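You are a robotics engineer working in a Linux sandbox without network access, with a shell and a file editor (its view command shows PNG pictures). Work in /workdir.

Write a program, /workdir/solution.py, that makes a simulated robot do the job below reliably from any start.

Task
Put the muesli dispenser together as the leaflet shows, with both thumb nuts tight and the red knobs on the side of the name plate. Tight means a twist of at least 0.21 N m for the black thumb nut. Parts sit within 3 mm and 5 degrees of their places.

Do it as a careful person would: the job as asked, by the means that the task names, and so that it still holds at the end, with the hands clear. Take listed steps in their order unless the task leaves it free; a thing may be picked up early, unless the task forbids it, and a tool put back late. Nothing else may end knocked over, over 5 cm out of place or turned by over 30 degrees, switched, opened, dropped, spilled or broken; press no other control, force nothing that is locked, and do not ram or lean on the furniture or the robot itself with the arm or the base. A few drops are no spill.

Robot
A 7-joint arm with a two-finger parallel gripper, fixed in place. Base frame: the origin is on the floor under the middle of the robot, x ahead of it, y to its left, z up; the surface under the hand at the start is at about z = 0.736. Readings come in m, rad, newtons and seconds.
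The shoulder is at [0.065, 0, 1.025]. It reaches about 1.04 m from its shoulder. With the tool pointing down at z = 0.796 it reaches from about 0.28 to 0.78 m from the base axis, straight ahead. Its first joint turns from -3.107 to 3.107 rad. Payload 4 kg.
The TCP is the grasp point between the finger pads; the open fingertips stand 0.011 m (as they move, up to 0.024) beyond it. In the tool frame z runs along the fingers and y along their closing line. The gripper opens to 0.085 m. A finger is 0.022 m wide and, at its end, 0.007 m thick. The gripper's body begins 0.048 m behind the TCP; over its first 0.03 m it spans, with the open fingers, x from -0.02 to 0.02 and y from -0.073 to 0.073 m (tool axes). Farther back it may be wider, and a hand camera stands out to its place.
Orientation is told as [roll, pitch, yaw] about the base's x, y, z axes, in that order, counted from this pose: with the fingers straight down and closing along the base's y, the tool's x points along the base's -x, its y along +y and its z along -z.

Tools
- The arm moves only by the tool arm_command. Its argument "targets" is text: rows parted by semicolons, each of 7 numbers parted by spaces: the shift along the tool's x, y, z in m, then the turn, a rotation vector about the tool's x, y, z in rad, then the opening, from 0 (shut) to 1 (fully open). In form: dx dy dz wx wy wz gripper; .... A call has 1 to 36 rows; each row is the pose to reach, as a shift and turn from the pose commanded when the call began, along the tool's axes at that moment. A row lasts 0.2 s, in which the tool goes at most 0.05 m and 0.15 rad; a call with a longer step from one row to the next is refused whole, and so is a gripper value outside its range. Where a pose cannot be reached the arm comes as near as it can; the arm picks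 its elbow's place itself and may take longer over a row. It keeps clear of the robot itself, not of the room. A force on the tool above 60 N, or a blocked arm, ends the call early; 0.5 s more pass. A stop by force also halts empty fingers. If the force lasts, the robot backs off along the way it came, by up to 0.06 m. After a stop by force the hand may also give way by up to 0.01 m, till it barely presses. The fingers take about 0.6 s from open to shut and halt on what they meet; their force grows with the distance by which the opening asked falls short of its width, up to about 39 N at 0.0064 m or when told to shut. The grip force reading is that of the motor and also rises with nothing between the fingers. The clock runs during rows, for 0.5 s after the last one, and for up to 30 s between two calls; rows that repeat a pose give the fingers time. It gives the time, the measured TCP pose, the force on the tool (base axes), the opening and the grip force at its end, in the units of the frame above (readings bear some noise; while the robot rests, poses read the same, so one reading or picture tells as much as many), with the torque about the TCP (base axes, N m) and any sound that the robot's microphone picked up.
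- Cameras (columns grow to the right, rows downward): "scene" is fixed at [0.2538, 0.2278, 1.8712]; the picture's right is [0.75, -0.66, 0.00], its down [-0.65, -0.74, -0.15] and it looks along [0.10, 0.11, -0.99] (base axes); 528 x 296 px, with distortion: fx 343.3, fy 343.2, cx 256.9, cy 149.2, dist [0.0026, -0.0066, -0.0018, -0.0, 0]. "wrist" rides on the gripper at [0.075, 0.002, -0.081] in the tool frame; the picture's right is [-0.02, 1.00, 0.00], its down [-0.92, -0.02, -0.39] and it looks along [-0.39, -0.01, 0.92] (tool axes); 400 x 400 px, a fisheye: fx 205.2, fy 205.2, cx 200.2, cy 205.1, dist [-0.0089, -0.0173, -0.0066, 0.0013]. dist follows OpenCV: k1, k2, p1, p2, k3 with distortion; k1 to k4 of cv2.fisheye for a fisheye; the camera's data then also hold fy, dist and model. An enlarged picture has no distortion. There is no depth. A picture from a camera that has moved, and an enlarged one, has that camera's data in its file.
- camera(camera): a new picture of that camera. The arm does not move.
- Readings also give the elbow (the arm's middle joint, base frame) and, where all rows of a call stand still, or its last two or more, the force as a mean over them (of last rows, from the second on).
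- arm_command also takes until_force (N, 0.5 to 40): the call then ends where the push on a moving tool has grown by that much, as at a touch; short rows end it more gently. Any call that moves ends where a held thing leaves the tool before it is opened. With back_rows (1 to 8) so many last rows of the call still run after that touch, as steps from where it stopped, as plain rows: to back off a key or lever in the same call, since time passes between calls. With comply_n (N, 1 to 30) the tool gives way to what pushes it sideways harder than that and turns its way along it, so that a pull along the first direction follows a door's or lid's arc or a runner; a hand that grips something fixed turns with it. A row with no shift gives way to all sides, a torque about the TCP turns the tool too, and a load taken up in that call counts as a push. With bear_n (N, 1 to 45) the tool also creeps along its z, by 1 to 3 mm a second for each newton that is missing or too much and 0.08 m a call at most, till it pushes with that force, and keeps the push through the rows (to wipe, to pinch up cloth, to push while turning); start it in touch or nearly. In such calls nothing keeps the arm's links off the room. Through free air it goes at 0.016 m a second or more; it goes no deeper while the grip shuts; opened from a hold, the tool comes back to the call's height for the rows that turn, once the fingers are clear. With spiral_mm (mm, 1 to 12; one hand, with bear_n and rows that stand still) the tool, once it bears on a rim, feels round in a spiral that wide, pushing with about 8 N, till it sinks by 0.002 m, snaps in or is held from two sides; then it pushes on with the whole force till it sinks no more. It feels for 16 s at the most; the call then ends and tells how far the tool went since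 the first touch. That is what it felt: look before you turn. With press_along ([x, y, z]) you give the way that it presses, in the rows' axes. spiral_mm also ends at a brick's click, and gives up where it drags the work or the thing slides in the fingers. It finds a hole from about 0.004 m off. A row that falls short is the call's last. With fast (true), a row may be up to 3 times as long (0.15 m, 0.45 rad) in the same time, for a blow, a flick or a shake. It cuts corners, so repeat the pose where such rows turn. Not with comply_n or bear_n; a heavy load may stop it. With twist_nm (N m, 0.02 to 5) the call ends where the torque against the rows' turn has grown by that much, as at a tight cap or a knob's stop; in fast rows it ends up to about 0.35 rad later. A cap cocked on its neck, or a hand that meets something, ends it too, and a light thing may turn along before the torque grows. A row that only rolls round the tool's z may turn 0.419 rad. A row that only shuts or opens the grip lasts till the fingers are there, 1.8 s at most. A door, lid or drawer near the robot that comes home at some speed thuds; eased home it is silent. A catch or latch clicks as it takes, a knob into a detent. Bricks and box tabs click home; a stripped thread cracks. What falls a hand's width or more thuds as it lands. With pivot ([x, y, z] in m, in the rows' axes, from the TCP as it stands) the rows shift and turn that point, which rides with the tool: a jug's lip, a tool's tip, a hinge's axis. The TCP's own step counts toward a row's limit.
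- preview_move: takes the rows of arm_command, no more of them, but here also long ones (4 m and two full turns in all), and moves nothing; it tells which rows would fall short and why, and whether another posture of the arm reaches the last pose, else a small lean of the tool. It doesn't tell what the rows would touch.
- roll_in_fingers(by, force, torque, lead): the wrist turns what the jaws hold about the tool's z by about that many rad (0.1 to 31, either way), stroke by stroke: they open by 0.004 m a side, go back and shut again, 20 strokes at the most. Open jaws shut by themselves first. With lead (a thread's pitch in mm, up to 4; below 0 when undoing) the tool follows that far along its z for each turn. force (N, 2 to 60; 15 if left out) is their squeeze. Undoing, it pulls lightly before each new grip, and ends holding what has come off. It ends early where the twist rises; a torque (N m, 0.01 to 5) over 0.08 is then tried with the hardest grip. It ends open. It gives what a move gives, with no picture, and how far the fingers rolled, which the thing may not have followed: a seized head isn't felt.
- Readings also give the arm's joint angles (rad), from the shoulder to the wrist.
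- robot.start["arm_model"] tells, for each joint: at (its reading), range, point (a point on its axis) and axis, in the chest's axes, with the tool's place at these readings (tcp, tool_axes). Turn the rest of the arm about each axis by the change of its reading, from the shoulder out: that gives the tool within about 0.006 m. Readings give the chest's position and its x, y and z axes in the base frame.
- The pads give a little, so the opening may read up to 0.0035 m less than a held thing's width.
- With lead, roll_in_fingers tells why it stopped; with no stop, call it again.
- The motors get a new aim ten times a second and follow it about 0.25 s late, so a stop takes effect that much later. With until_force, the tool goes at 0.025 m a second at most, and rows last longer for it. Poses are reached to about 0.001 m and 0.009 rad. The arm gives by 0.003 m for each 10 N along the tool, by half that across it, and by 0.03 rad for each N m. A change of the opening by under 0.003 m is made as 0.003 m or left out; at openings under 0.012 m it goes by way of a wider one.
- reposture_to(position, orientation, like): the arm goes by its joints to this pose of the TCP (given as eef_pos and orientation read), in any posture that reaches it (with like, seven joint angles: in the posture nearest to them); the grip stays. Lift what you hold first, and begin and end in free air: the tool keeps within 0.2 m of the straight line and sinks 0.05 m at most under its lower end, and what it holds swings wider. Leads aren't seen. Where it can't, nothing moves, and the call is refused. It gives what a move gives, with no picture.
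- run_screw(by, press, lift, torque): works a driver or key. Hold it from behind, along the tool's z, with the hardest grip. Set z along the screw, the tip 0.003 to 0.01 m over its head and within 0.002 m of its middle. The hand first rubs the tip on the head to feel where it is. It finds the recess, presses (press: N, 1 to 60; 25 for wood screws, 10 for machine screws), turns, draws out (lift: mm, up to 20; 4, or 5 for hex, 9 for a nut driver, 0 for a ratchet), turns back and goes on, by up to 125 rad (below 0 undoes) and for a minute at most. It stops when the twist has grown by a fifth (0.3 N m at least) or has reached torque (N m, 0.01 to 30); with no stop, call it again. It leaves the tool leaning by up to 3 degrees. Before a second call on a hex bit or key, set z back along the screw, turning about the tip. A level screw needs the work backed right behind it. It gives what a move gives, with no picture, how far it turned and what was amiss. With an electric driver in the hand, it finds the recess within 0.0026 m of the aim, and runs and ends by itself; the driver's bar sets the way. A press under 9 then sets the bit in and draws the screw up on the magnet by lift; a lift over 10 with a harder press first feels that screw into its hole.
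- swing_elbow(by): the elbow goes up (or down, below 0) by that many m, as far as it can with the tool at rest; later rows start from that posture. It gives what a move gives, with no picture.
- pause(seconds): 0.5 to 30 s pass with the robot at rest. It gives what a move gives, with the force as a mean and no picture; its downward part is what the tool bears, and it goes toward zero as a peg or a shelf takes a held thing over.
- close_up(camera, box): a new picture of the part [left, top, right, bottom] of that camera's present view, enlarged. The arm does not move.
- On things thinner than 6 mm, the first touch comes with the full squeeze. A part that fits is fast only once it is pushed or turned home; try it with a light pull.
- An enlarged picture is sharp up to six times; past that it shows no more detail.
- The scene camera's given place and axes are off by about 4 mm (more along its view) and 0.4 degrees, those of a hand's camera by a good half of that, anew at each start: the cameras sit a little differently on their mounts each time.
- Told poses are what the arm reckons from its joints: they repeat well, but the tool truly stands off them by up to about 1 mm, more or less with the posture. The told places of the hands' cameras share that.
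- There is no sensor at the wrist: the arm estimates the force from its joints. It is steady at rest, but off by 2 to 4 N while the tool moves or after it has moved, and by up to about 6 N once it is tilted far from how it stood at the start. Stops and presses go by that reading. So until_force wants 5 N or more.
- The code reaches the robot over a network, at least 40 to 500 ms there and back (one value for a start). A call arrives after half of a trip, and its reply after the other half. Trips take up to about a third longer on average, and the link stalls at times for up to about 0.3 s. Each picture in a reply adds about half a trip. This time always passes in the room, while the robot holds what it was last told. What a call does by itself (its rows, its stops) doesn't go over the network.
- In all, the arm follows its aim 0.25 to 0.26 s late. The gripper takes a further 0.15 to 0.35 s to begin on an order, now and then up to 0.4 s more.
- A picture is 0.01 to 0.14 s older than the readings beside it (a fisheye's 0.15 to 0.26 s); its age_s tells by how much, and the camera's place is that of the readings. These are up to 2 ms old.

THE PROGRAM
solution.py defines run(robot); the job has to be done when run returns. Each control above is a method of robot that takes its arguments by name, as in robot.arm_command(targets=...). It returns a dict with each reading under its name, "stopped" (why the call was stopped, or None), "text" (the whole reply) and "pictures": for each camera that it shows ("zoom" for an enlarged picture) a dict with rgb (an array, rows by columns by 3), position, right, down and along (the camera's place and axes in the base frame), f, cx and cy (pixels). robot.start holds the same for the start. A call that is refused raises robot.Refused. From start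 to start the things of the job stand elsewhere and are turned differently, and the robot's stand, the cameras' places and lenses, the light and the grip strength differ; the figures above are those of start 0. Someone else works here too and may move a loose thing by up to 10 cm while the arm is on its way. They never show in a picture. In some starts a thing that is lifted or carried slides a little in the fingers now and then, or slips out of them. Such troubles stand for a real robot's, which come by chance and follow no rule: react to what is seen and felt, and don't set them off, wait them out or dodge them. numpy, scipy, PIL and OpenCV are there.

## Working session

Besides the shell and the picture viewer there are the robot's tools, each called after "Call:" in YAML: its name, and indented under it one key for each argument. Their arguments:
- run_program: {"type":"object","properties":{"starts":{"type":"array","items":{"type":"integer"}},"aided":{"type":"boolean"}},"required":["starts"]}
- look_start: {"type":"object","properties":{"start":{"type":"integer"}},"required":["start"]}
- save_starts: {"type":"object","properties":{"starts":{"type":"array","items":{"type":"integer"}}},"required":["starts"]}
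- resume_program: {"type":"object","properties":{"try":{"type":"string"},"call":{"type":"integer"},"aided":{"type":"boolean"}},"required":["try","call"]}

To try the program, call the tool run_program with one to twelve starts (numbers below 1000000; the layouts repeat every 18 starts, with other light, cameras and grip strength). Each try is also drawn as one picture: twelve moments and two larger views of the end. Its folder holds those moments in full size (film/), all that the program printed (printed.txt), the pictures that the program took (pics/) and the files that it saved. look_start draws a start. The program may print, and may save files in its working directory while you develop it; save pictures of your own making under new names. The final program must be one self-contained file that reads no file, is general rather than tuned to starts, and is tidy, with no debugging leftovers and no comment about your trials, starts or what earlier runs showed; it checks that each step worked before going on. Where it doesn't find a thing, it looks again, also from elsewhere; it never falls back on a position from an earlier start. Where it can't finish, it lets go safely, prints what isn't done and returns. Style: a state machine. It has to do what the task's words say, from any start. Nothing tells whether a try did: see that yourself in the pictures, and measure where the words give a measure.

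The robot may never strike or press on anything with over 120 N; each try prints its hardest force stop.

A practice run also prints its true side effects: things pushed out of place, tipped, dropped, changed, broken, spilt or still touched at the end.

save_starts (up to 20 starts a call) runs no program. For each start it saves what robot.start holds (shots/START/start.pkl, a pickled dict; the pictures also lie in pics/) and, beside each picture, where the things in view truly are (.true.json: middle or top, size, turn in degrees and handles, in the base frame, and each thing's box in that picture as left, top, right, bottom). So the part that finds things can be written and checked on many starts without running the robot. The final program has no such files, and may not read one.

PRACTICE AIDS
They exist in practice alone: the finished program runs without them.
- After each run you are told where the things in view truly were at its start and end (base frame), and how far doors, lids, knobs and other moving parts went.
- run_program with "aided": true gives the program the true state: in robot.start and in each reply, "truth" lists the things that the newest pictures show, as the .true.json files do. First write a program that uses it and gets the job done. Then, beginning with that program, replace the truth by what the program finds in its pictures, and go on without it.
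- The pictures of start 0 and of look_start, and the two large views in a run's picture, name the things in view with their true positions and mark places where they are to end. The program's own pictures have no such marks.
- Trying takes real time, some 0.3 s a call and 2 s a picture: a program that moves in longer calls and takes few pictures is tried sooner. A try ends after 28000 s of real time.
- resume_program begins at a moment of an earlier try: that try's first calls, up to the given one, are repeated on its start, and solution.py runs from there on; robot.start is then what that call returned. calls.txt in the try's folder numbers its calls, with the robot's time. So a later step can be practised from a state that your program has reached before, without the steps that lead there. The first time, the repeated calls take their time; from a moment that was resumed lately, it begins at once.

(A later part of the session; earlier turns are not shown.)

```bash
cd /workdir; cat src/c_parts.py src/c_parts2.py
```

```text
# ------------------------------------------------ the kit, in mm at full size

PLATE_TOP, POST_X, COLLAR_TOP, STUD_TOP = 13.3, 135.0, 130.7, 148.7
RAIL_TOP = 21.0
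PAN_SEAT, PAN_FLOOR, PAN_TOP = 14.0, 3.8, 18.0
TAB_X, TAB_TOP = 88.0, 32.0
DECK_TOP, WINDOW_X = 10.0, 58.0
NUT_TOP, NUT_FLATS = 16.0, 27.0
CHUTE_SHOULDER, CHUTE_AXLE, CHUTE_TOP = 28.0, 54.0, 90.0
WHEEL_AXLE = 18.3
HOPPER_FLANGE, HOPPER_TOP = 10.0, 136.0
LID_BRIM, LID_TOP = 8.0, 36.0
ALONG_Y = frame(rotation=turn([-math.pi / 2, 0, 0]))
SIDES = (-1, 1)


def base_shape():
    """The name plate is on the side of -y."""
    shape = Shape(5)
    shape.block((-155, 155), (-75, 75), (0, PLATE_TOP), rounding=1)
    shape.block((-70, 70), (-75.5, -62), (1, PLATE_TOP + 0.3), RED)
    for side in SIDES:
        shape.block((-79.7, 79.7), (side * 56.5, side * 59.6), (PLATE_TOP, RAIL_TOP), DARK)
        shape.block((side * 111.5, side * 114.6), (-39.8, 39.8), (PLATE_TOP, RAIL_TOP), DARK)
        post = frame((side * POST_X, 0, 0))
        shape.drum(9, (PLATE_TOP, COLLAR_TOP - 4), place=post)
        shape.drum(15, (COLLAR_TOP - 4, COLLAR_TOP), place=post, spacing=2)
        shape.drum(4, (COLLAR_TOP, STUD_TOP - 2), place=post, spacing=1.5)
        shape.drum(4, (STUD_TOP - 2, STUD_TOP), place=post, top_radius=3, spacing=2)
    return shape


def pan_shape():
    """The very rim mirrors the ground, so the pan is drawn a little smaller than it is."""
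    shape = Shape(7, blur=2.0, glossy=True)
    for z, k in itertools.product((1.5, PAN_TOP - 1.5), (4, 12)):
        rim = np.roll(level(oblong(107.7, 52.7, 4.2), z), k, 0)
        shape.edge(rim[:8], radius=1.5, spacing=3)
        shape.edge(rim[7:9], radius=1.5)
    section = [(109.2, 1.5), (108.7, 0.4), (107.7, 0), (107, 0), (107, 17.6), (107.7, 18), (108.7, 17.6), (109.2, 16.5)]
    rings = np.array([level(oblong(half, half - 55, half - 103.5), z) for half, z in section])
    shape.solid(np.vstack([level(oblong(108, 53, 4), z) for z in (0, PAN_FLOOR)]), DARK)
    for k in range(4):
        for run in (np.arange(4 * k, 4 * k + 4), np.arange(4 * k - 1, 4 * k + 1)):
            shape.solid(rings[:, run].reshape(-1, 3), DARK)
    return shape


def grate_shape():
    shape = Shape(3, blur=1.2)
    shape.solid(np.vstack([level(oblong(103.5, 48.5, 11), z) for z in (9.5, 11.5)]), PLAIN)
    shape.edge(level(oblong(102, 47.3, 11), 10.5), closed=True, radius=1.5, always=True)
    for side in SIDES:
        shape.block((side * (TAB_X - 1.5), side * (TAB_X + 1.5)), (-16, 16), (11, TAB_TOP - 0.6), rounding=0.7)
        for foot in SIDES:
            shape.drum(2.8, (0, 9), place=frame((side * 94.3, foot * 43.2, 0)), spacing=4)
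        # The bars stand off centre, so each half is drawn for one of the two ways round.
        for x in np.arange(-93, 97, 9):
            shape.edge([(side * x, 0, 11), (side * x, side * 42, 11)], radius=1.0, always=True, spacing=42)
    return shape


def deck_shape():
    shape = Shape(4)
    height = (0.2, DECK_TOP - 0.3)
    shape.block((-34.2, 34.2), (-37.8, 37.8), height, RED)
    for side in SIDES:
        shape.block((side * 81.8, side * 99.7), (-37.8, 37.8), height, RED)
        shape.block((side * 99.7, side * 152.9), (-17.9, 17.9), height, RED)
        for rim in SIDES:
            shape.block((side * 34.2, side * 81.8), (rim * 23.8, rim * 37.8), height, RED)
        shape.drum(4.45, (DECK_TOP - 2, DECK_TOP - 0.25), DARK, frame((side * POST_X, 0, 0)), 4.45, 1.5)
    return shape


def nut_shape():
    shape = Shape(1.5, blur=0.6)
    shape.drum(8, (0, 5), DARK)
    shape.prism(level(circle(14, 12), 5), level(circle(14, 12), NUT_TOP), DARK, upright((0, 0, 0), 15 * DEG))
    shape.edge(shape.corners[-12:], closed=True, always=True, spacing=2.4)
    for z in (0, NUT_TOP):
        shape.edge(level(circle(4.2), z), closed=True, always=True)
    return shape


def chute_shape():
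    """The slots are in the walls at either end of y."""
    shape = Shape(2.5)
    floor = CHUTE_SHOULDER + 4
    shape.prism(level(oblong(20, 20), 0), level(oblong(23, 23), 16))
    shape.block((-23, 23), (-23, 23), (16, CHUTE_SHOULDER))
    shape.block((-29, 29), (-29, 29), (CHUTE_SHOULDER, floor))
    cheek = [(4.5, floor), (25, floor), (25, CHUTE_TOP), (7.4, CHUTE_TOP), (4.5, CHUTE_TOP - 5)]
    for side in SIDES:
        shape.block((side * 25, side * 29), (-29, 29), (floor, CHUTE_TOP))
        shape.block((-4.5, 4.5), (side * 25, side * 29), (floor, CHUTE_AXLE - 4))
        for half in SIDES:
            shape.prism(*[np.array([(half * x, side * y, z) for x, z in cheek]) for y in (25, 29)])
    return shape


def wheel_shape():
    """About the middle of the paddles; the knob is on the side of -y."""
    shape = Shape(2.5)
    for k in range(3):
        shape.block((-20.5, 20.5), (-22, 22), (-1.55, 1.55), RED, frame(rotation=turn([0, k * math.pi / 3, 0])), 1.4)
    shape.drum(7, (-22, 22), RED, ALONG_Y)
    shape.drum(4, (-40, 34), PLAIN, ALONG_Y)
    shape.drum(14, (-43, -40), RED, ALONG_Y)
    shape.block((-4, 4), (-63.1, -42), (-14.1, 14.1), RED, rounding=3.6)
    return shape


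def hopper_shape():
    shape = Shape(4)
    shape.drum(23.6, (0, HOPPER_FLANGE), top_radius=24.4)
    shape.drum(31.1, (HOPPER_FLANGE, 14))
    shape.drum(26, (14, 51), top_radius=49.6)
    shape.drum(50, (52, HOPPER_TOP - 0.3))
    shape.drum(50.35, (51.3, 54.2), DARK)
    shape.drum(50.35, (128.9, HOPPER_TOP - 0.35), DARK)
    shape.edge(level(circle(47, 72), HOPPER_TOP), closed=True, always=True)
    return shape


def lid_shape():
    shape = Shape(3)
    shape.drum(43.5, (0, LID_BRIM), top_radius=46, spacing=6)
    shape.drum(52.1, (LID_BRIM, 11))
    shape.drum(51.5, (11, 15.5), top_radius=11.5)
    shape.drum(11.9, (15.5, LID_TOP - 2), DARK, spacing=1.5)
    shape.drum(11.9, (LID_TOP - 2, LID_TOP), DARK, top_radius=10, spacing=1.5)
    return shape


def leaflet_shape():
    """A board that leans back toward +y, taken as solid down to the table."""
    shape = Shape(12)
    profile = [(-104, 0), (-104, 4), (61, 287), (66, 284), (104, 0)]
    shape.solid(np.array([(x, y, z) for x in (-227, 227) for y, z in profile], float), WHITE)
    shape.edge([(-227, -104, 4), (227, -104, 4), (227, 61, 287), (-227, 61, 287)], closed=True, always=True)
    return shape


SHAPES = {"base": base_shape(), "pan": pan_shape(), "grate": grate_shape(), "deck": deck_shape(),
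          "nut": nut_shape(), "chute": chute_shape(), "wheel": wheel_shape(), "hopper": hopper_shape(),
          "lid": lid_shape(), "leaflet": leaflet_shape()}


# ------------------------------------------------------------ the hand's form

FULL_OPENING = 0.0853
HAND_SHAPES = {}


def fingertip(opening):
    """How far the fingertips stand beyond the TCP: the linkage carries them out as it shuts."""
    return math.sqrt(0.0575 ** 2 - (0.037 - (FULL_OPENING - opening) / 2) ** 2) - 0.033


def hand_shape(opening):
    """Fingers, linkage, body, wrist and the boxes of the cameras, about the TCP."""
    half, tip = opening / MM / 2, fingertip(opening) / MM
    swing = 0.8 * (1 - opening / FULL_OPENING)
    knuckle = np.array([30.6 + 31.5 * math.cos(swing) + 4.1 * math.sin(swing),
                        -83.5 + 31.5 * math.sin(swing) - 4.1 * math.cos(swing)])
    shape = Shape(7)

    def plate(outline, depth):
        for side in SIDES:
            shape.prism(*[np.array([(x, side * y, z) for y, z in outline]) for x in (-depth, depth)], HAND)

    plate([(half, tip), (half + 7.5, tip), (half + 7.5, tip - 37.5), (half, tip - 37.5)], 11)
    plate([(half + 7, tip - 5), (half + 13, tip - 7), (half + 14.5, tip - 38), (half + 7, tip - 38)], 7.5)
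    plate([(half + 2, tip - 39), (half + 13, tip - 38), (half + 30, tip - 47), knuckle + (7, 0),
           knuckle + (2, -7), (10, -85), (6, -75)], 19.5)
    shape.block((-31, 31), (-43, 43), (-112, -68), HAND, rounding=12)
    shape.block((-16, 16), (-20, 20), (-80, -57), HAND)
    shape.drum(38, (-140, -85), HAND, spacing=10)
    shape.drum(42, (-350, -140), HAND, spacing=20)
    shape.block((30, 92), (-47, 47), (-152, -118), HAND)
    shape.block((-66, -30), (-25, 25), (-113, -66), HAND)
    shape.block((-18, 18), (-23, 23), (-16, 16), HAND, frame((86, 0, -93), turn([0, -0.43, 0])))
    shape.block((30, 80), (-10, 10), (-115, -88), HAND)
    return shape


def hand_at(pose, opening):
    key = round(min(max(opening, 0), FULL_OPENING) / MM)
    if key not in HAND_SHAPES:
        HAND_SHAPES[key] = hand_shape(key * MM)
    return Body("hand", HAND_SHAPES[key], pose)



# ------------------------------------------------- how the parts are handled

X, Y = np.array([1.0, 0, 0]), np.array([0, 1.0, 0])


@dataclass
class Site:
    """A place on a part for the fingers, in mm. They may go on past the point by the room."""
    point: tuple
    closing: np.ndarray
    width: float
    room: float
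    leans: tuple
    cost: float = 0.0
    approach: tuple = (0, 0, -1)
    far_side_cost: float = 0.0
    margin: float = 9


@dataclass
class Kind:
    """How a part is held and looked at, and the turns (degrees) after which it also lies still.

    It looks the same after each of `copies` turns about the axis; one that spins fits at any such turn.
    """
    copies: int
    sights: tuple
    sites: tuple = ()
    rests: tuple = ()
    most_tilt: float = 180
    spins: bool = False
    axis: tuple = (0, 0, 1)

    def likenesses(self):
        turns = np.outer(np.arange(self.copies) * 2 * math.pi / self.copies, self.axis)
        return np.array([frame(rotation=turn(vector)) for vector in turns])


def leans(most, step=10):
    return tuple(range(-most, most + 1, step))


def all_round(point, closing, width, room, angles, cost):
    """Sites for taking a part from the side or from below."""
    return tuple(Site(point, closing, width, room, (0,), cost, turn(closing * angle * DEG) @ -UP) for angle in angles)


KINDS = {
    "base": Kind(1, ((0, 0, 30, 150),)),
    "leaflet": Kind(1, ()),
    "pan": Kind(2, ((0, 0, 0, 130), (90, 0, 0, 75), (-90, 0, 0, 75)), (
        Site((0, 53.6, 12), Y, 2.6, 6.2, leans(40)),
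        Site((108.5, 0, 12), X, 2.6, 6.2, leans(40), 1.0)), most_tilt=65),
    "grate": Kind(2, ((0, 0, 0, 130), (85, 0, 5, 70), (-85, 0, 5, 70)), (
        Site((TAB_X, 0, 24), X, 3, 10, leans(50, 5), margin=6),), most_tilt=65),
    "deck": Kind(2, ((0, 0, 0, 120), (POST_X - 5, 0, -10, 40), (5 - POST_X, 0, -10, 40)), (
        Site((0, 0, 6), X, 68.4, 4.3, leans(20)),
        Site((0, 0, 6), Y, 75.6, 4.3, leans(30), 0.6)), most_tilt=65),
    "nut": Kind(12, ((0, 0, 0, 80), (0, 0, 4, 30)), (
        Site((0, 0, 10.5), X, NUT_FLATS, 8, leans(45, 5)),
        Site((0, 0, 10.5), X, NUT_FLATS, 3.3, leans(45, 15), 0.2, UP),
        *all_round((0, 0, 10.5), X, NUT_FLATS, 7, (-90, 90), 0.2)), ((90, 0, 0), (180, 0, 0)), spins=True),
    "chute": Kind(2, ((0, 0, 20, 110), (0, 0, 50, 60)), (
        Site((0, 0, 78), X, 58, 12, leans(60)),
        Site((0, 0, 78), Y, 58, 12, leans(60), 0.4),
        *all_round((0, 0, 55), X, 58, 3, range(75, 300, 15), 0.2),
        *all_round((0, 0, 48), Y, 58, 3, range(75, 300, 15), 0.4)), ((90, 0, 0), (0, 90, 0), (180, 0, 0))),
    "wheel": Kind(2, ((0, 0, 0, 110), (0, -10, 0, 60)), (
        Site((0, -55.5, 3), X, 8, 12, leans(50), far_side_cost=0.4),
        *all_round((0, 0, 0), Y, 44, -5.5, range(-90, 90, 15), 1.0)),
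        ((0, 60, 0), (0, -60, 0)), most_tilt=95, spins=True, axis=(0, 1, 0)),
    "hopper": Kind(24, ((0, 0, 0, 130), (0, 0, 105, 75)), (
        Site((0, 48.5, 123), Y, 3, 13, leans(30)),
        Site((0, 48.5, 128), Y, 3, 10, leans(50, 5), 0.3)), ((90, 0, 0), (180, 0, 0)), spins=True),
    "lid": Kind(24, ((0, 0, -40, 130), (0, 0, 5, 62)), (
        Site((0, 0, 27), Y, 23.8, 9.5, leans(50, 5)),), ((149, 0, 0), (180, 0, 0)), spins=True),
}


def misfit(kind, pose, target):
    """Distance and angle between two poses of a part, leaving out turns that make no difference."""
    kind = KINDS[kind]
    if kind.spins:
        return gap_between(pose, target)[0], norm(shortest_turn(pose[:3, :3] @ kind.axis, target[:3, :3] @ kind.axis))
    return min((gap_between(like, target) for like in pose @ kind.likenesses()), key=lambda gap: gap[1])


@dataclass
class Step:
    """A part goes to the seat (mm) on a support. It enters that far above, with that much play.

    Where the fingers have no room at the seat, they let go that much short of it.
    """
    name: str
    kind: str
    support: str
    seat: tuple
    entry: float
    play: float
    short: float = 0.0


# The pan goes in corner first and slides up to the rails there: shifts in mm, tilts in degrees.
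CORNER_FIRST = ((3, 3, 19, 3.1, -1.6), (3, 3, 10.2, 3.1, -1.6), (-1, -1, 10.2, 3.1, -1.6), (-1, -1, 4.5, 0, 0))
# A wheel may go into its slots turned about its axle, where that helps the arm to reach.
WHEEL_TURNS = (0, 4, -4, 15, -15, 30, -30)
THREAD_PITCH = 1.25


def leaflet_steps():
    pair = (("left", -1), ("right", 1))
    steps = [Step("pan", "pan", "base", (0, 0, PAN_SEAT), 14, 2, 3.5),
             Step("grate", "grate", "pan", (0, 0, PAN_FLOOR), PAN_TOP - PAN_FLOOR, 2),
             Step("deck", "deck", "base", (0, 0, COLLAR_TOP), STUD_TOP - COLLAR_TOP, 1)]
    steps += [Step(f"{side} nut", "nut", "base", (x * POST_X, 0, COLLAR_TOP + DECK_TOP),
                   STUD_TOP - COLLAR_TOP - DECK_TOP, 1) for side, x in pair]
    steps += [Step(f"{side} chute", "chute", "deck", (x * WINDOW_X, 0, DECK_TOP - CHUTE_SHOULDER),
                   CHUTE_SHOULDER, 1.5) for side, x in pair]
    steps += [Step(f"{side} wheel", "wheel", f"{side} chute", (0, 0, CHUTE_AXLE),
                   CHUTE_TOP - CHUTE_AXLE + WHEEL_AXLE, 1.5) for side, _ in pair]
    steps += [Step(f"{side} hopper", "hopper", f"{side} chute", (0, 0, CHUTE_TOP - HOPPER_FLANGE),
                   HOPPER_FLANGE, 1.4) for side, _ in pair]
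    steps += [Step(f"{side} lid", "lid", f"{side} hopper", (0, 0, HOPPER_TOP - LID_BRIM),
                   LID_BRIM, 2) for side, _ in pair]
    return steps
```

```bash
cd /workdir; cat src/d_vision.py src/e_search.py
```

```text
# -------------------------------------------------------------------- vision

class Lens:
    """One camera: its data, and how it truly sits against its told place."""

    def __init__(self, name, picture):
        self.name, self.data = name, picture
        self.error = np.eye(4)

    def pixel(self, local):
        """Where a point in the camera's axes shows in the whole picture."""
        data, side = self.data, max(norm(local[:2]), 1e-9)
        angle = math.atan2(side, local[2])
        if data.get("model") == "fisheye":
            spread = angle * (1 + sum(k * angle ** (2 * i + 2) for i, k in enumerate(data["dist"])))
        else:
            spread = math.tan(min(angle, 1.4))
        return np.array([data["cx"], data["cy"]]) + data["f"] * spread * local[:2] / side

    def box(self, local, radius):
        """The part of the whole picture that, enlarged and straightened, shows a ball about the point."""
        angles, halves = np.arctan2(local[:2], local[2]), np.arctan2(radius, np.hypot(local[:2], local[2]))
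        low, high = np.tan(np.clip([angles - halves, angles + halves], (-1.05, -0.95), (1.05, 0.8)))
        pixels = np.array([[self.pixel(np.array([x, y, 1])) for x in (low[0], high[0])] for y in (low[1], high[1])])
        first = np.array([pixels[:, 0, 0].max(), pixels[0, :, 1].max()])
        last = np.array([pixels[:, 1, 0].min(), pixels[1, :, 1].min()])
        middle, half = (first + last) / 2, np.maximum((last - first) / 2, 10)
        box = np.clip(np.concatenate([middle - half, middle + half]), 0, np.tile(self.data["rgb"].shape[1::-1], 2))
        return [int(value) for value in box.round()]


def told_pose(picture):
    axes = np.array([picture["right"], picture["down"], picture["along"]], float).T
    left, _, right = np.linalg.svd(axes)
    return frame(picture["position"], left @ right)


class View:
    """An enlarged picture, with the hand as it stood then."""

    def __init__(self, picture, lens, hand):
        self.lens, self.hand, self.told = lens, hand, told_pose(picture)
        self.focal, self.middle = picture["f"], np.array([picture["cx"], picture["cy"]])
        self.image = cv2.GaussianBlur(picture["rgb"].astype(np.float32), (0, 0), 0.7)
        self.limits = np.array(self.image.shape[1::-1])

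    @property
    def pose(self):
        return self.told @ self.lens.error

    def project(self, points):
        local = carry(inverse(self.pose), points)
        depth = np.maximum(local[..., 2], 1e-4)
        return self.focal * local[..., :2] / depth[..., None] + self.middle, depth

    def rays(self, pixels):
        return unit(level((pixels - self.middle) / self.focal, 1)) @ self.pose[:3, :3].T

    def shows(self, pixels, margin=3):
        return ((pixels > margin) & (pixels < self.limits - 1 - margin)).all(-1)

    def colours(self, pixels):
        return cv2.remap(self.image, pixels.astype(np.float32), None, cv2.INTER_LINEAR,
                         borderMode=cv2.BORDER_REPLICATE)

    def first_hits(self, pixels, bodies):
        eye, rays = self.pose[:3, 3], self.rays(pixels)
        depth, paint = np.full(len(rays), 9.0), np.full(len(rays), PLAIN)
        for body in bodies:
            offset = body.centre - eye
            if (offset @ offset - (rays @ offset) ** 2 < body.reach ** 2).any():
                body.first_hits(eye, rays, depth, paint)
        return depth, paint


class Outline:
    """The edge points of a body that a view should show, and the contrast expected across each."""

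    def __init__(self, view, body, others):
        self.view, self.body = view, body
        shape, eye = body.shape, view.pose[:3, 3]
        points, directions = body.skin(), shape.directions @ body.pose[:3, :3].T
        radii = (shape.radii * body.size * MM)[:, None]
        side = np.cross(directions, points - eye)
        sine = np.clip(radii / np.maximum(np.linalg.norm(side, axis=1, keepdims=True), 1e-6), -1, 1)
        points = points + radii * (unit(side) * np.sqrt(1 - sine ** 2) + np.cross(directions, unit(side)) * sine)
        pixels, depth = view.project(points)
        run = (view.project(points + directions * 1e-4)[0] - pixels) * (depth / view.focal / 1e-4)[:, None]
        index = np.flatnonzero(view.shows(pixels) & (np.linalg.norm(run, axis=1) > 0.2))
        points, pixels, depth = points[index], pixels[index], depth[index]
        normals = unit(run[index][:, ::-1] * (1, -1))
        step = normals * np.maximum(0.8, 0.45 * MM * view.focal / depth)[:, None]
        distance = np.linalg.norm(points - eye, axis=1)

        def both_sides(bodies, times=1):
            found = view.first_hits(np.vstack([pixels - times * step, pixels + times * step]), bodies)
            return found[0].reshape(2, -1), found[1].reshape(2, -1)

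        own, own_paint = both_sides([body])
        rest, rest_paint = both_sides(others)
        paint = np.where(own < rest, own_paint, rest_paint)
        slack = 4 * MM + np.sqrt(2 * np.abs(radii[index, 0]) * np.linalg.norm(step, axis=1) * depth / view.focal)
        behind = own.max(0) > distance + slack
        painted = (own_paint[0] != own_paint[1]) & (np.abs(own - distance).min(0) < slack)
        covered = np.minimum(rest, both_sides([view.hand], 5)[0]).min(0) < distance - slack
        drawn = shape.always[index] & (own.min(0) > distance - slack)
        keep = (behind & (own.min(0) < distance + slack) | painted | drawn) & ~covered
        keep &= drawn | (paint != DARK).any(0)
        dark, red = (paint == DARK).astype(int) - (paint == WHITE), (paint == RED).astype(int)
        self.index = index[keep]
        self.local, self.normals = body.local(points[keep]), normals[keep]
        self.lighter = np.sign(dark[0] - dark[1])[keep]
        self.redder = np.where(self.lighter == 0, (red[1] - red[0])[keep], 0)
        self.outward = np.zeros(len(self.local), int)
        if shape.glossy:
            plain = [(both_sides(others, times)[1] == PLAIN).all(0) for times in (5, 10, 15, 20)]
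            self.outward = self.lighter * np.all(plain, 0)[keep]
        self.found = self.strength = None

    def __len__(self):
        return len(self.local)

    def contrasts(self, span):
        """How much of the expected contrast there is at each pixel step across each edge point."""
        pixels = self.view.project(self.body.point(self.local))[0]
        across = pixels[:, None] + self.normals[:, None] * np.arange(-span - 1, span + 2)[:, None]
        run = (self.normals[:, ::-1] * (1, -1))[:, None]
        colours = sum(self.view.colours(across + run * k) for k in (-2.4, -1.2, 0, 1.2, 2.4)) / 5
        light = cv2.blur(colours.mean(2), (15, 1), borderType=cv2.BORDER_REPLICATE)[:, 1:-1] + 25
        change = (colours[:, 2:] - colours[:, :-2]) / light[..., None]
        contrast = np.sqrt(change.mean(2) ** 2 + 3 * change.var(2))
        redness = change[..., 0] - change[..., 1:].mean(2)
        contrast = np.where(self.redder[:, None] != 0, 1.5 * self.redder[:, None] * redness, contrast)
        lighter = (self.lighter - self.outward)[:, None]
        contrast = np.where(lighter != 0, lighter * change[..., 0], contrast)
        return pixels, contrast * self.view.shows(across[:, 1:-1], 1)

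    def match(self, distance):
        """Note the strongest picture edges within that distance of each edge point."""
        scale = self.view.focal / np.median(self.view.project(self.body.point(self.local))[1])
        band = int(np.clip(9 * MM * scale, 4, 20)) if self.outward.any() else 0
        span = int(np.clip(distance * scale, 4, 40)) + band
        pixels, contrast = self.contrasts(span)
        left, mid, right = contrast[:, :-2], contrast[:, 1:-1], contrast[:, 2:]
        peaks = np.where((mid >= left) & (mid > right) & (mid > 0.035), mid, 0)
        for side in SIDES if band else ():
            # A glossy thing is full of glints; the last strong edge before the plain ground is its rim.
            rows = peaks[self.outward == side, ::side]
            beyond = np.max([np.roll(rows, -k, 1) for k in range(1, band + 1)], 0)
            rows = rows * (beyond < rows / 2) * (rows > rows.max(1, keepdims=True) / 2)
            rows[:, -band:] = 0
            peaks[self.outward == side, ::side] = rows
        fine = np.clip((left - right) / (2 * np.minimum(left - 2 * mid + right, -1e-6)), -0.5, 0.5)
        best = np.argsort(-peaks, axis=1)[:, :4]
        peaks = np.take_along_axis(peaks, best, 1)
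        self.strength = peaks / (peaks + 0.12) * np.sqrt(peaks / (peaks[:, :1] + 1e-9))
        self.found = (pixels * self.normals).sum(1)[:, None] + best + np.take_along_axis(fine, best, 1) - span + 1

    def misses(self, blur):
        """For each point: pixels to its edge, the trust in that edge, and pixels gained per shift."""
        view = self.view
        points = self.body.point(self.local)
        pixels, depth = view.project(points)
        gaps = self.found - (pixels * self.normals).sum(1)[:, None]
        spread = np.maximum(blur * view.focal / depth, 0.7)
        trust = self.strength * np.exp(-0.5 * (gaps / spread[:, None]) ** 2)
        best = trust.argmax(1)[:, None]
        trust = np.take_along_axis(trust, best, 1)[:, 0]
        slope = np.column_stack([self.normals * view.focal, -((pixels - view.middle) * self.normals).sum(1)])
        slope = slope / depth[:, None] @ view.pose[:3, :3].T
        return points, np.take_along_axis(gaps, best, 1)[:, 0], trust, spread, slope


def twist_columns(pose, points, slope):
    """Pixels gained per shift and turn of a frame, in its own axes."""
    return np.hstack([slope @ pose[:3, :3], np.cross(points - pose[:3, 3], slope) @ pose[:3, :3]])


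def twisted(pose, twist):
    return pose @ frame(twist[:3], turn(twist[3:6]))


def narrowing(widest, finest):
    """Search distances for the rounds of a fit."""
    return np.geomspace(widest, finest, 2 + int(math.log(widest / finest) / 0.42))


def outlines_of(body, views, others, distance):
    outlines = [outline for outline in (Outline(view, body, others) for view in views) if len(outline) > 3]
    for outline in outlines:
        outline.match(distance)
    return outlines


class Fit:
    """A body drawn onto the edges in some views, and the share of its outline that was found there.

    The body may shift along and turn about the axes of a frame, and grow, by about the seven freedoms.
    """

    def __init__(self, body, views, others, about, freedom, widest=4 * MM, finest=0.0):
        self.body = body = body.at(body.pose)
        finest = max(finest, body.shape.blur * MM)
        self.share, self.count = 0.0, 0
        rider, moved = inverse(about) @ body.pose, np.zeros(7)
        stiffness = np.diag(np.maximum(freedom, 1e-7) ** -2.0)
        for distance in narrowing(widest, finest):
            outlines = outlines_of(body, views, others, distance)
            # Points on one edge err together, so many of them tell little more than a few.
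            weight = 40 / (40 + sum(map(len, outlines))) * distance / finest
            for _ in range(3 if outlines else 0):
                normal, pull, trusts = stiffness.copy(), -stiffness @ moved, []
                for outline in outlines:
                    points, gaps, trust, spread, slope = outline.misses(distance * 0.4)
                    growth = ((points - body.position) * slope).sum(1) / body.size
                    columns = np.column_stack([twist_columns(about, points, slope), growth])
                    weighted = columns.T * (weight * trust / spread ** 2)
                    normal, pull = normal + weighted @ columns, pull + weighted @ gaps
                    trusts.extend(trust)
                step = np.linalg.solve(normal, pull)
                about, moved = twisted(about, step), moved + step
                body.pose, body.size = about @ rider, body.size + step[6]
                self.share, self.count = float(np.mean(np.array(trusts) > 0.12)), len(trusts)


def calibrate(lens, bodies, views, others):
    """Find how the camera sits, and the common size and table height of bodies seen from several sides."""
    first_view = 8 + 3 * len(bodies)
    freedom = np.concatenate([[3 * MM] * 3, [0.005] * 3, [0.05, 0.01], [0.01, 0.01, 0.1] * len(bodies),
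                              ([0.35 * MM] * 3 + [0.001] * 3) * len(views)])
    moved = np.zeros(len(freedom))
    moved[:6] = *lens.error[:3, 3], *turn_vector(lens.error[:3, :3])
    for distance in narrowing(12 * MM, 0.7 * MM):
        outlines = [outline for body in bodies for outline in
                    outlines_of(body, views, [b for b in bodies + others if b is not body], distance)]
        for _ in range(4):
            normal, pull = np.diag(freedom ** -2), -moved / freedom ** 2
            for outline in outlines:
                body, view = outline.body, outline.view
                points, gaps, trust, spread, slope = outline.misses(distance * 0.4)
                camera = -twist_columns(view.pose, points, slope)
                own = twist_columns(frame(body.position), points, slope)
                growth = ((points - body.position) * slope).sum(1) / body.size
                columns = np.column_stack([camera, growth, own[:, [2, 0, 1, 5]], camera])
                index = np.r_[0:8, 8 + 3 * bodies.index(body) + np.arange(3),
                              first_view + 6 * views.index(view) + np.arange(6)]
                weighted = columns.T * (0.5 * trust / spread ** 2)
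                normal[np.ix_(index, index)] += weighted @ columns
                pull[index] += weighted @ gaps
            step = np.linalg.solve(normal, pull)
            moved += step
            lens.error = twisted(lens.error, step)
            for body, (x, y, yaw) in zip(bodies, step[8:first_view].reshape(-1, 3)):
                body.pose = frame(body.position + (x, y, step[7]), turn(UP * yaw) @ body.pose[:3, :3])
                body.size += step[6]
            for view, twist in zip(views, step[first_view:].reshape(-1, 6)):
                view.told = twisted(view.told, twist)


# -------------------------------------------------------------------- search

CELL, LAYER, BINS = 2.5 * MM, 6 * MM, 16


def edge_channels(image):
    """Edge strength by direction: toward lighter, toward redder, and of either sign."""
    light = image.mean(2) + 25
    redness = (image[..., 0] - image[..., 1:].mean(2)) / light
    off = wrap(np.arange(256) * 2 * math.pi / 256 - np.arange(BINS)[:, None] * 2 * math.pi / BINS)
    lobes = np.clip(1.5 - np.abs(off) / (18 * DEG), 0, 1).astype(np.float32)
    channels = []
    for field, half in ((np.log(light), 0.25), (redness, 0.1), (np.log(light), 0.06)):
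        slopes = [cv2.Sobel(field, cv2.CV_32F, dx, 1 - dx, scale=0.25) for dx in (1, 0)]
        size, angle = cv2.cartToPolar(*slopes)
        size = np.maximum(size - 0.03, 0)
        channels.append(lobes[:, (angle * 128 / math.pi).astype(int) % 256] * (255 * size / (size + half)))
    channels[2] = channels[2].reshape(2, BINS // 2, *light.shape).max(0)
    spread = [cv2.dilate(channel.astype(np.uint8), np.ones((3, 3))) for channel in np.concatenate(channels)]
    return np.array([cv2.GaussianBlur(channel, (0, 0), 1.0) for channel in spread])


class Sheet:
    """The edges in a view, redrawn as if the camera looked straight down."""

    def __init__(self, view, table):
        self.eye = view.pose[:3, 3]
        self.step = CELL / 2 / (self.eye[2] - table)
        corners = view.rays(np.array([(0, 0), (1, 0), (0, 1), (1, 1)]) * view.limits)
        corners = np.clip(corners[:, :2] / np.maximum(-corners[:, 2:], 0.1), -1, 1)
        self.low = corners.min(0)
        across = np.stack(np.meshgrid(*[np.arange(a, b + self.step, self.step)
                                        for a, b in zip(self.low, corners.max(0))]), -1)
        pixels = view.project(self.eye + np.dstack([across, -np.ones(across.shape[:2])]))[0]
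        self.channels = edge_channels(view.colours(pixels))
        sparse = pixels[::4, ::4]
        free = view.first_hits(sparse.reshape(-1, 2), [view.hand])[1].reshape(sparse.shape[:2]) != HAND
        free = cv2.resize(cv2.erode(free.astype(np.uint8), np.ones((5, 5))), pixels.shape[1::-1])
        self.weight = (free * view.shows(pixels) * np.exp(-(across ** 2).sum(2) / 0.12)).astype(np.float32)


class Chart:
    """Edges over a part of the table, gathered from several views for any height."""

    def __init__(self, views, table, middle, radius):
        self.table, self.layers = table, {}
        self.sheets = [Sheet(view, table) for view in views]
        self.axes = [np.arange(value - radius, value + radius, CELL) for value in middle[:2]]
        self.cells = len(self.axes[1]), len(self.axes[0])

    def layer(self, number):
        if number not in self.layers:
            total = np.zeros((BINS * 5 // 2, *self.cells), np.float32)
            weights = np.full(self.cells, 1e-9, np.float32)
            for sheet in self.sheets:
                drop = max(sheet.eye[2] - self.table - number * LAYER, 0.01)
                x, y = [np.rint(((axis - eye) / drop - low) / sheet.step).astype(int)
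                        for axis, eye, low in zip(self.axes, sheet.eye, sheet.low)]
                rows = slice(*np.searchsorted(y, (0, sheet.weight.shape[0])))
                columns = slice(*np.searchsorted(x, (0, sheet.weight.shape[1])))
                weight = sheet.weight[y[rows]][:, x[columns]]
                total[:, rows, columns] += sheet.channels[:, y[rows]][:, :, x[columns]] * weight
                weights[rows, columns] += weight
            self.layers[number] = (total / weights).astype(np.uint8)
        return self.layers[number]

    def scores(self, points, bins, lighter, redder):
        """For each cell, how well edge points agree with the chart when set off from that cell."""
        signed = (bins + BINS // 2 * (lighter + redder < 0)) % BINS
        channels = np.where(lighter != 0, signed, np.where(redder != 0, BINS + signed, 2 * BINS + bins % (BINS // 2)))
        total, (height, width) = np.zeros(self.cells, np.uint16), self.cells
        for (x, y, z), channel in zip(np.rint(points / (CELL, CELL, LAYER)).astype(int), channels):
            if abs(x) < width and abs(y) < height:
                total[max(-y, 0):height - y, max(-x, 0):width - x] += \
                    self.layer(z)[channel, max(y, 0):height + y, max(x, 0):width + x]
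        return total / np.float32(255 * len(points))

    def places(self, body, count, taken=(), yaws=None, heights=(0.0,)):
        """For each height the likeliest places, with their scores, of a body that is given resting at the origin."""
        above = {"rgb": np.zeros((600, 600, 3)), "position": 2 * UP, "right": (1, 0, 0), "down": (0, -1, 0),
                 "along": -UP, "f": 2000, "cx": 300, "cy": 300}
        outline = Outline(View(above, Lens("above", above), hand_at(frame(9 * UP), 0)), body, [])
        points = body.point(outline.local)
        pick = np.flatnonzero(points[:, 2] < 0.15)
        pick = np.random.default_rng(0).permutation(pick)
        pick = pick[np.argsort(np.arange(len(pick)) / (1 + 2 * np.abs(outline.lighter + outline.redder)[pick]))][:90]
        angles = np.arctan2(-outline.normals[pick, 1], outline.normals[pick, 0])
        found = []
        for height in heights:
            best, best_yaw = np.zeros(self.cells, np.float32), np.zeros(self.cells, np.float32)
            for yaw in yaws_for(body) if yaws is None else yaws:
                bins = np.rint((angles + yaw) * BINS / (2 * math.pi)).astype(int)
                scores = self.scores(carry(upright(UP * height, yaw), points[pick]), bins,
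                                     outline.lighter[pick], outline.redder[pick])
                best_yaw[scores > best] = yaw
                best = np.maximum(best, scores)
            for other in taken:
                cells = (other.corners()[:, :2] - (self.axes[0][0], self.axes[1][0])) / CELL
                cv2.fillConvexPoly(best, cv2.convexHull(cells.astype(np.int32)), 0)
            for _ in range(count):
                row, column = np.unravel_index(best.argmax(), best.shape)
                pose = upright((self.axes[0][column], self.axes[1][row], self.table + height), best_yaw[row, column])
                found.append((float(best[row, column]), body.at(pose @ body.pose)))
                cv2.circle(best, (int(column), int(row)), 4, 0, -1)
        return found


ON_TABLE = (5 * MM, 5 * MM, 0.3 * MM, 0, 0, 0.1, 0)
LOOSE = (5 * MM, 5 * MM, 6 * MM, 0.12, 0.12, 0.12, 0)
SEEN = 0.55


def resting(body, turn_by=(0, 0, 0)):
    """The body after that turn (degrees), lying over the origin."""
    body = body.at(frame(rotation=turn(np.array(turn_by) * DEG)))
    return body.at(shifted(body.pose, (*-body.centre[:2], -body.bottom)))


def rest_poses(body):
    return [resting(body, turn_by) for turn_by in ((0, 0, 0), *KINDS[body.kind].rests)]


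def tilted_poses(body):
    """The body in all the tilts in which it may lean on something."""
    kind, step = KINDS[body.kind], np.clip(1.2 / body.reach, 9, 22.5)
    span = 360 / kind.copies if kind.axis[2] else 360
    return [resting(body, (tilt * math.cos(side), tilt * math.sin(side), 0))
            for tilt in np.arange(step, kind.most_tilt, step)
            for side in np.linspace(0, span * DEG, math.ceil(span * math.sin(tilt * DEG) / step), endpoint=False)]


def nearest_views(views, body, count):
    skin = body.skin()[::5]
    views = [view for view in views if view.shows(view.project(skin)[0]).mean() > 0.25]
    return sorted(views, key=lambda view: norm((view.pose[:3, 3] - body.centre)[:2]))[:count]


def yaws_for(body):
    """Turns about the vertical that are worth telling apart."""
    kind = KINDS[body.kind]
    copies = kind.copies if abs(body.pose[2, :3] @ kind.axis) > 0.99 else 1
    if copies > 4:
        return [0.0]
    return np.arange(0, 2 * math.pi / copies, 2 * CELL / np.linalg.norm(body.corners()[:, :2], axis=1).max())


def best_fits(places, views, others, freedom=ON_TABLE, most=5):
    """The likeliest free places of a body tried against the views: the fits that hold, with their merits, best first."""
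    places = (place for place in sorted(places, key=lambda place: -place[0])
              if place[0] > 0.25 and clearance(place[1], others) > -6 * MM)
    fits = []
    for score, body in itertools.islice(places, most):
        chosen = nearest_views(views, body, 4 if body.reach < 0.16 else 6)
        fit = Fit(body, chosen, others, frame(body.centre), freedom, 5 * MM if freedom == ON_TABLE else 8 * MM, 2 * MM)
        if fit.share > SEEN:
            fits.append((score + fit.share, fit))
    return sorted(fits, key=lambda pair: -pair[0])
```

```bash
cd /workdir; cat src/f_arm.py src/g_plan.py
```

```text
# ----------------------------------------------------------------------- arm

SHOULDER = np.array([0.06, 0.0, 1.025])
UPPER_ARM, FOREARM, HAND_LENGTH = 0.4208, 0.3143, 0.3095
STRETCH = 0.727
ROW_SHIFT, ROW_TURN, ROW_TIME, MOST_ROWS = 0.046, 0.138, 0.2, 36


def bearing_of(point):
    """Bearing and distance of a point from the first joint's axis."""
    offset = point - SHOULDER
    return math.atan2(offset[1], offset[0]), norm(offset[:2])


def polar_of(pose):
    """A tool pose as bearing, radius, height, lean (two numbers) and spin, about the first joint."""
    bearing, radius = bearing_of(pose[:3, 3])
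    axes = turn(-UP * bearing) @ pose[:3, :3]
    lean = shortest_turn(-UP, axes[:, 2])
    axes = turn(-lean) @ axes
    return np.array([bearing, radius, pose[2, 3], lean[0], lean[1], math.atan2(axes[1, 0], axes[0, 0])])


def pose_of(polar):
    bearing, radius, height, lean_x, lean_y, spin = polar
    position = (SHOULDER[0] + radius * math.cos(bearing), radius * math.sin(bearing), height)
    return frame(position, turn(UP * bearing) @ turn([lean_x, lean_y, 0]) @ turn(UP * spin) @ np.diag([1.0, -1, -1]))


def wrist_of(pose):
    return pose[:3, 3] - HAND_LENGTH * pose[:3, 2]


def joints_for(pose):
    """The joint angles for a tool pose with the elbow on top, or None out of reach."""
    wrist = wrist_of(pose) - SHOULDER
    span = norm(wrist)
    if not 0.26 < span < STRETCH:
        return None
    bend = math.acos((span ** 2 - UPPER_ARM ** 2 - FOREARM ** 2) / (2 * UPPER_ARM * FOREARM))
    rise = math.acos(wrist[2] / span) - math.asin(FOREARM * math.sin(bend) / span)
    bearing = math.atan2(wrist[1], wrist[0])
    hand = (turn(UP * bearing) @ turn([0, rise + bend, 0])).T @ pose[:3, :3] @ np.diag([-1.0, -1, 1])
    flip = 1 if hand[0, 2] > -0.1 * abs(hand[1, 2]) else -1
    return np.array([bearing, rise, 0.0, bend, -math.atan2(flip * hand[1, 2], flip * hand[0, 2]),
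                     flip * math.acos(np.clip(hand[2, 2], -1, 1)), -math.atan2(flip * hand[2, 1], -flip * hand[2, 0])])


def strain(pose):
    """A cost that grows toward the ends of the joints' ranges and for a straight wrist; infinite beyond the ends."""
    joints = joints_for(pose)
    if joints is None or joints[1] < 0.05 or abs(joints[5]) >= 2.0 or abs(joints[6]) > 2.85:
        return math.inf
    if abs(polar_of(pose)[5] - joints[6]) > 1.7:
        return math.inf
    straight = np.clip(0.5 - joints[5], 0, 0.4) * (1 + abs(joints[4]))
    return max(0, 0.6 - joints[3]) + max(0, abs(joints[6]) - 2.4) + 2 * max(0, joints[5] - 1.85) + straight


def within_reach(pose):
    """The pose, drawn in or out and leaned as far as it takes to reach it with the upper arm ahead."""
    polar = polar_of(pose)
    for _ in range(150):
        joints = joints_for(pose_of(polar))
        if joints is None:
            polar[1] -= 0.003
        elif joints[5] >= 2.0:
            polar[4] -= 0.01
        elif joints[1] < 0.05:
            polar[1] += 0.003
        else:
            break
    return pose_of(polar)


def arm_spheres(pose):
    """Points along the upper arm and the forearm."""
    joints = joints_for(pose)
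    wrist = wrist_of(pose)
    if joints is None:
        return np.linspace(SHOULDER, wrist, 16)
    elbow = SHOULDER + UPPER_ARM * turn(UP * joints[0]) @ turn([0, joints[1], 0]) @ UP
    return np.vstack([np.linspace(SHOULDER, elbow, 8)[3:], np.linspace(elbow, wrist, 9)])


def paced(path, pace):
    """One pose a row along a finely given path, at that share of top speed, eased at both ends."""
    gaps = [gap_between(a, b) for a, b in zip(path, path[1:])]
    clock = np.cumsum([0] + [max(shift / ROW_SHIFT, angle / ROW_TURN, 1e-9) for shift, angle in gaps]) / pace
    count = math.ceil(clock[-1]) + (2 if clock[-1] * pace > 0.2 else 0)
    speeds = np.minimum(np.minimum(np.arange(count), np.arange(count)[::-1]) + 1, 3)
    poses = []
    for moment in np.cumsum(speeds) / speeds.sum() * clock[-1]:
        k = int(np.clip(np.searchsorted(clock, moment), 1, len(path) - 1))
        poses.append(blend(path[k - 1], path[k], (moment - clock[k - 1]) / (clock[k] - clock[k - 1])))
    return poses


class Arm:
    """Moves the tool to poses in the base frame, and takes pictures."""

    def __init__(self, robot):
        self.robot = robot
        self.note(robot.pause(seconds=0.5))
        self.asked = 1.0
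        self.lenses = {name: Lens(name, robot.camera(camera=name)["pictures"][name]) for name in ("wrist", "scene")}
        self.mount = inverse(self.pose) @ told_pose(self.lenses["wrist"].data)
        self.mount_readings = 1

    def note(self, reply):
        axes = Rotation.from_euler("xyz", reply["orientation"]).as_matrix() @ np.diag([-1.0, 1, -1])
        self.pose, self.give = frame(reply["eef_pos"], axes), np.eye(4)
        self.opening = reply["gripper_width"]
        self.joints = np.array(reply["joint angles"])
        self.torque = np.array(reply["torque"])
        return reply["stopped"]

    @property
    def hand(self):
        return hand_at(self.pose, self.opening)

    @property
    def eye(self):
        """The wrist camera's pose in the tool's frame."""
        return self.mount @ self.lenses["wrist"].error

    def follow(self, poses, touching=False, **options):
        """Run the poses as rows. Gives why the arm stopped early, or None.

        Rows count from the pose last ordered, from which a tool that touches something may stand off.
        """
        while poses:
            rows, ordered = [np.zeros(6)], self.pose @ self.give
            for step in inverse(ordered) @ np.array(poses[:MOST_ROWS]):
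                row = np.concatenate([step[:3, 3], turn_vector(step[:3, :3])])
                if norm(row[:3] - rows[-1][:3]) > 1.06 * ROW_SHIFT or norm(row[3:] - rows[-1][3:]) > 1.06 * ROW_TURN:
                    break
                rows.append(row)
            if len(rows) == 1:
                poses = paced([ordered, poses[0]], 0.5) + poses[1:]
                continue
            stopped = self.send(rows[1:], poses[len(rows) - 2] if touching else None, **options)
            if stopped:
                return stopped
            poses = poses[len(rows) - 1:]
        return None

    def send(self, rows, ordered, **options):
        targets = "; ".join(" ".join(f"{value:.5f}" for value in (*row, self.asked)) for row in rows)
        stopped = self.note(self.robot.arm_command(targets=targets, **options))
        if ordered is not None and not stopped and gap_between(self.pose, ordered)[0] < 0.01:
            self.give = inverse(self.pose) @ ordered
        return stopped

    def line(self, goal, speed=0.12, rest=1, **options):
        return self.follow(paced([self.pose, goal], speed * ROW_TIME / ROW_SHIFT) + [goal] * rest, **options)

    def reposture(self, goal):
        """Go to the pose by the joints, ending with the elbow on top."""
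        angles = Rotation.from_matrix(goal[:3, :3] @ np.diag([-1.0, 1, -1])).as_euler("xyz")
        try:
            self.note(self.robot.reposture_to(position=goal[:3, 3].tolist(), orientation=angles.tolist(),
                                              like=joints_for(goal).tolist()))
        except self.robot.Refused:
            return False
        return True

    def raise_elbow(self):
        if abs(self.joints[2]) > 0.8:
            self.note(self.robot.swing_elbow(by=0.3))

    def grip(self, opening):
        self.asked = float(np.clip(opening / FULL_OPENING, 0, 1))
        self.send([np.zeros(6)] * 3, self.pose @ self.give)

    def look(self, point, radius, camera="wrist"):
        """An enlarged picture of a ball about the point, or None if the camera can't show it."""
        lens = self.lenses[camera]
        eye = self.pose @ self.eye if camera == "wrist" else told_pose(lens.data) @ lens.error
        local = carry(inverse(eye), point)
        if local[2] < 0.45 * norm(local):
            return None
        try:
            picture = self.robot.close_up(camera=camera, box=lens.box(local, radius))["pictures"]["zoom"]
        except self.robot.Refused:
            return None
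        if camera == "wrist":
            # The camera's axes are told more finely than the tool's, so they give the tool's pose.
            self.mount_readings += 1
            if self.mount_readings < 16:
                self.mount = blend(self.mount, inverse(self.pose) @ told_pose(picture), 1 / self.mount_readings)
            self.pose = told_pose(picture) @ inverse(self.mount)
        return View(picture, lens, self.hand)


# ------------------------------------------------------------------ planning

HOVER, APPROACH, OVERVIEW, CRUISE = 0.025, 0.06, 0.15, 0.17
LEAST_SWING, MOST_LEAN, HALF_PAD = 0.6, 68 * DEG, 0.011


class Grip:
    """The tool's pose in a part's frame, with the width held and the opening before and after."""

    def __init__(self, site, lean, side, size):
        scale, lean = size * MM, lean * DEG
        point, approach = np.array(site.point) * scale, np.array(site.approach, float)
        along, closing = turn(site.closing * lean) @ approach, side * site.closing
        self.width = site.width * scale
        self.gape = min(self.width + 2 * site.margin * MM, FULL_OPENING)
        # The square end of the pad is set over the point so that its leading corner just uses the room.
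        pad = point - approach * (HALF_PAD * (math.cos(lean) + abs(math.sin(lean))) - site.room * scale)
        pad -= 0.6 * HALF_PAD * (along - approach * math.cos(lean))
        axes = np.column_stack([np.cross(closing, along), closing, along])
        self.pose = frame(pad - along * (fingertip(self.width) - HALF_PAD), axes)
        self.pinch = frame(carry(inverse(self.pose), point))
        self.cost = site.cost + (site.far_side_cost if side < 0 else 0)


def grips_for(kind, size):
    """The grips in which only the pads meet the part; those on a thin wall are free by their sites."""
    part = Body(kind, SHAPES[kind], frame(), size)
    grips = [Grip(site, lean, side, size) for site in KINDS[kind].sites for lean in site.leans for side in SIDES]
    return [grip for grip in grips
            if grip.width < 4 * MM or clearance(hand_at(grip.pose, grip.width + 4 * MM), [part]) > 0.5 * MM]


def awkwardness(tools):
    """A cost for a tool that leans, that closes on a slant or that has its camera underneath."""
    camera, slant, lean = tools[..., 2, 0], np.abs(tools[..., 2, 1]), np.arccos(np.clip(-tools[..., 2, 2], -1, 1))
    return np.where(lean < MOST_LEAN, 0.5 * lean + slant + 0.4 * np.maximum(-camera, 0), np.inf)


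def ranked(grips, kind, *poses):
    """The grips that come from above in all these poses of a part, each with its least cost, cheapest first."""
    likes = KINDS[kind].likenesses()
    costs = [grip.cost + sum(awkwardness(pose @ likes @ grip.pose).min() for pose in poses) for grip in grips]
    return [(costs[k], grips[k]) for k in np.argsort(costs) if costs[k] < math.inf]


def way_out(tool):
    """The direction in which the open fingers leave what they held: as near to straight up as they can."""
    return unit(UP - tool[2, 1] * tool[:3, 1] - 0.01 * tool[:3, 2])


class Room:
    """What stands on the table, and which poses and ways are free for the arm."""

    def __init__(self, table):
        self.table = table
        self.stand = self.leaflet = None
        self.loose = []
        self.known_top = np.zeros((0, 2))

    def note_top(self):
        """The table reaches at least as far as the things that stand on it."""
        feet = np.vstack([self.known_top] + [body.corners()[:, :2] for body in self.bodies()])
        self.known_top = cv2.convexHull(feet.astype(np.float32))[:, 0]

    def rests(self, part):
        """Whether a part lies on the table in one of its steady ways."""
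        ups = np.array([(rest.pose @ KINDS[part.kind].likenesses())[:, 2, :3] for rest in rest_poses(part)])
        return abs(part.bottom - self.table) < 3 * MM and (ups @ part.pose[2, :3]).max() > math.cos(1 * DEG)

    def bodies(self, but=None):
        return [body for body in (self.stand, self.leaflet, *self.loose) if body is not None and body is not but]

    def free_space(self, tool, opening, obstacles, load=None, limit=0.02):
        """How near the arm, and a load given in the tool's frame, come to the obstacles."""
        least = limit
        for body in [hand_at(tool, opening)] + ([load.at(tool @ load.pose)] if load else []):
            if body.bottom < self.table + 0.5 * MM:
                return 0.0
            least = clearance(body, obstacles, least)
        spheres = arm_spheres(tool)
        return min([least] + [body.distance_to(spheres, least + 0.055) - 0.055 for body in obstacles])

    def stance(self, grip, part, rise, obstacles, bound=math.inf):
        """The cheapest of a part's like poses for this grip, with the way in from above: (cost, pose)."""
        options = []
        swings = (-LEAST_SWING, LEAST_SWING) if part.kind == "nut" and part.position[2] > self.table + 0.1 else ()
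        for pose in part.pose @ KINDS[part.kind].likenesses():
            tool = pose @ grip.pose
            if awkwardness(tool) < bound:
                poses = [tool, raised(tool, rise)] + [swung(tool, part.position, swing) for swing in swings]
                options.append((max(map(strain, poses)) + awkwardness(tool) + 0.03 * abs(polar_of(tool)[5]), pose))
        best = (bound, None)
        for cost, pose in sorted(options, key=lambda option: option[0]):
            if cost >= best[0]:
                break
            tool = pose @ grip.pose
            space = self.free_space(tool, grip.width, obstacles, limit=0.012)
            for height in np.linspace(0, max(rise + HOVER, APPROACH), 4):
                if space > 1 * MM:
                    space = self.free_space(shifted(tool, way_out(tool) * height), grip.gape, obstacles, limit=space)
            cost += 50 * (0.012 - space)
            if space > 1 * MM and cost < best[0]:
                best = (cost, pose)
        return best if best[1] is not None else (math.inf, None)

    def transfer(self, part, goal, rise, grips, bound=math.inf):
        """The best of the grips to take a part to a goal pose: (cost, grip, pose taken, pose left), or None."""
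        obstacles, best = self.bodies(but=part), None
        for least, grip in ranked(grips, part.kind, part.pose, goal):
            if least >= bound:
                break
            take, taken = self.stance(grip, part, APPROACH, obstacles, bound - grip.cost)
            if taken is not None:
                leave, left = self.stance(grip, part.at(goal), rise, obstacles, bound - grip.cost - take)
                if left is not None:
                    bound = grip.cost + take + leave
                    best = (bound, grip, taken, left)
        return best

    def workable(self, part, rise, grips, obstacles, most):
        """The first few of the grips that the arm can take on a part where it is."""
        fitting = (grip for _, grip in ranked(grips, part.kind, part.pose)
                   if self.stance(grip, part, rise, obstacles)[1] is not None)
        return list(itertools.islice(fitting, most))

    def spots(self, part):
        """Free places for a part, on the stretch of table where things were seen standing."""
        low, high = self.known_top.min(0), self.known_top.max(0)
        rated = []
        for x, y in itertools.product(*[np.arange(a, b, 0.025) for a, b in zip(low, high)]):
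            spot = np.array([x, y, self.table])
            if cv2.pointPolygonTest(self.known_top, (x, y), True) > part.reach and 0.33 < norm((spot - SHOULDER)[:2]) < 0.66:
                column = spot + np.outer((0.005, 0.05, 0.1, 0.15), UP)
                space = min(body.distance_to(column, 0.14) for body in self.bodies(but=part))
                if space > part.reach:
                    rated.append((space - 0.03 * norm(spot - part.position), spot))
        chosen = []
        for _, spot in sorted(rated, key=lambda pair: -pair[0]):
            if all(norm(spot - other) > 0.08 for other in chosen):
                chosen.append(spot)
        return chosen[:5]

    def route(self, start, goal, opening, load):
        """Legs of poses that lead up, across and down to the goal, or None."""
        obstacles = self.bodies()
        first, last = polar_of(start), polar_of(goal)

        def leg(a, b):
            count = 2 + int(max(np.abs(b - a) * (35, 50, 50, 12, 12, 8)))
            return [within_reach(pose_of(polar)) for polar in np.linspace(a, b, count)]

        def space_on(poses, limit):
            for pose in poses:
                limit = self.free_space(pose, opening, obstacles, load, limit) if limit > 0 else limit
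            return limit

        def lowest(pose):
            bodies = [hand_at(pose, opening)] + ([load.at(pose @ load.pose)] if load else [])
            return min(body.bottom for body in bodies)

        direct = leg(first, last)
        at_ends, near = space_on([start, goal], 0.025), gap_between(start, goal)[0] < 0.05
        if near or min(map(lowest, direct)) > self.table + CRUISE:
            if space_on(direct, 0.025) > (0.8 * max(at_ends, 0) if near else 0.024):
                return [direct]
        floor = self.table + CRUISE + max(pose[2, 3] - lowest(pose) for pose in direct)
        best = (2 * MM, None)
        for height in floor + np.arange(0, 0.36, 0.04):
            for drawn_in in (0, 0.1):
                over = [np.array([*end[:2], max(end[2], height), *end[3:]]) for end in (first, last)]
                inner = [end - (0, min(drawn_in, max(end[1] - 0.36, 0)), 0, 0, 0, 0) for end in over]
                corners = [first, over[0], *inner, over[1], last]
                legs = [leg(a, b) for a, b in zip(corners, corners[1:])]
                space = space_on(legs[1] + legs[2] + legs[3], 0.024) / 3
                if space > best[0]:
                    space = space_on(legs[0][1:] + legs[4][:-1], space)
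                if space > best[0] + 0.5 * MM:
                    best = (space, legs)
                if space > 0.007:
                    return legs
        return best[1]
```

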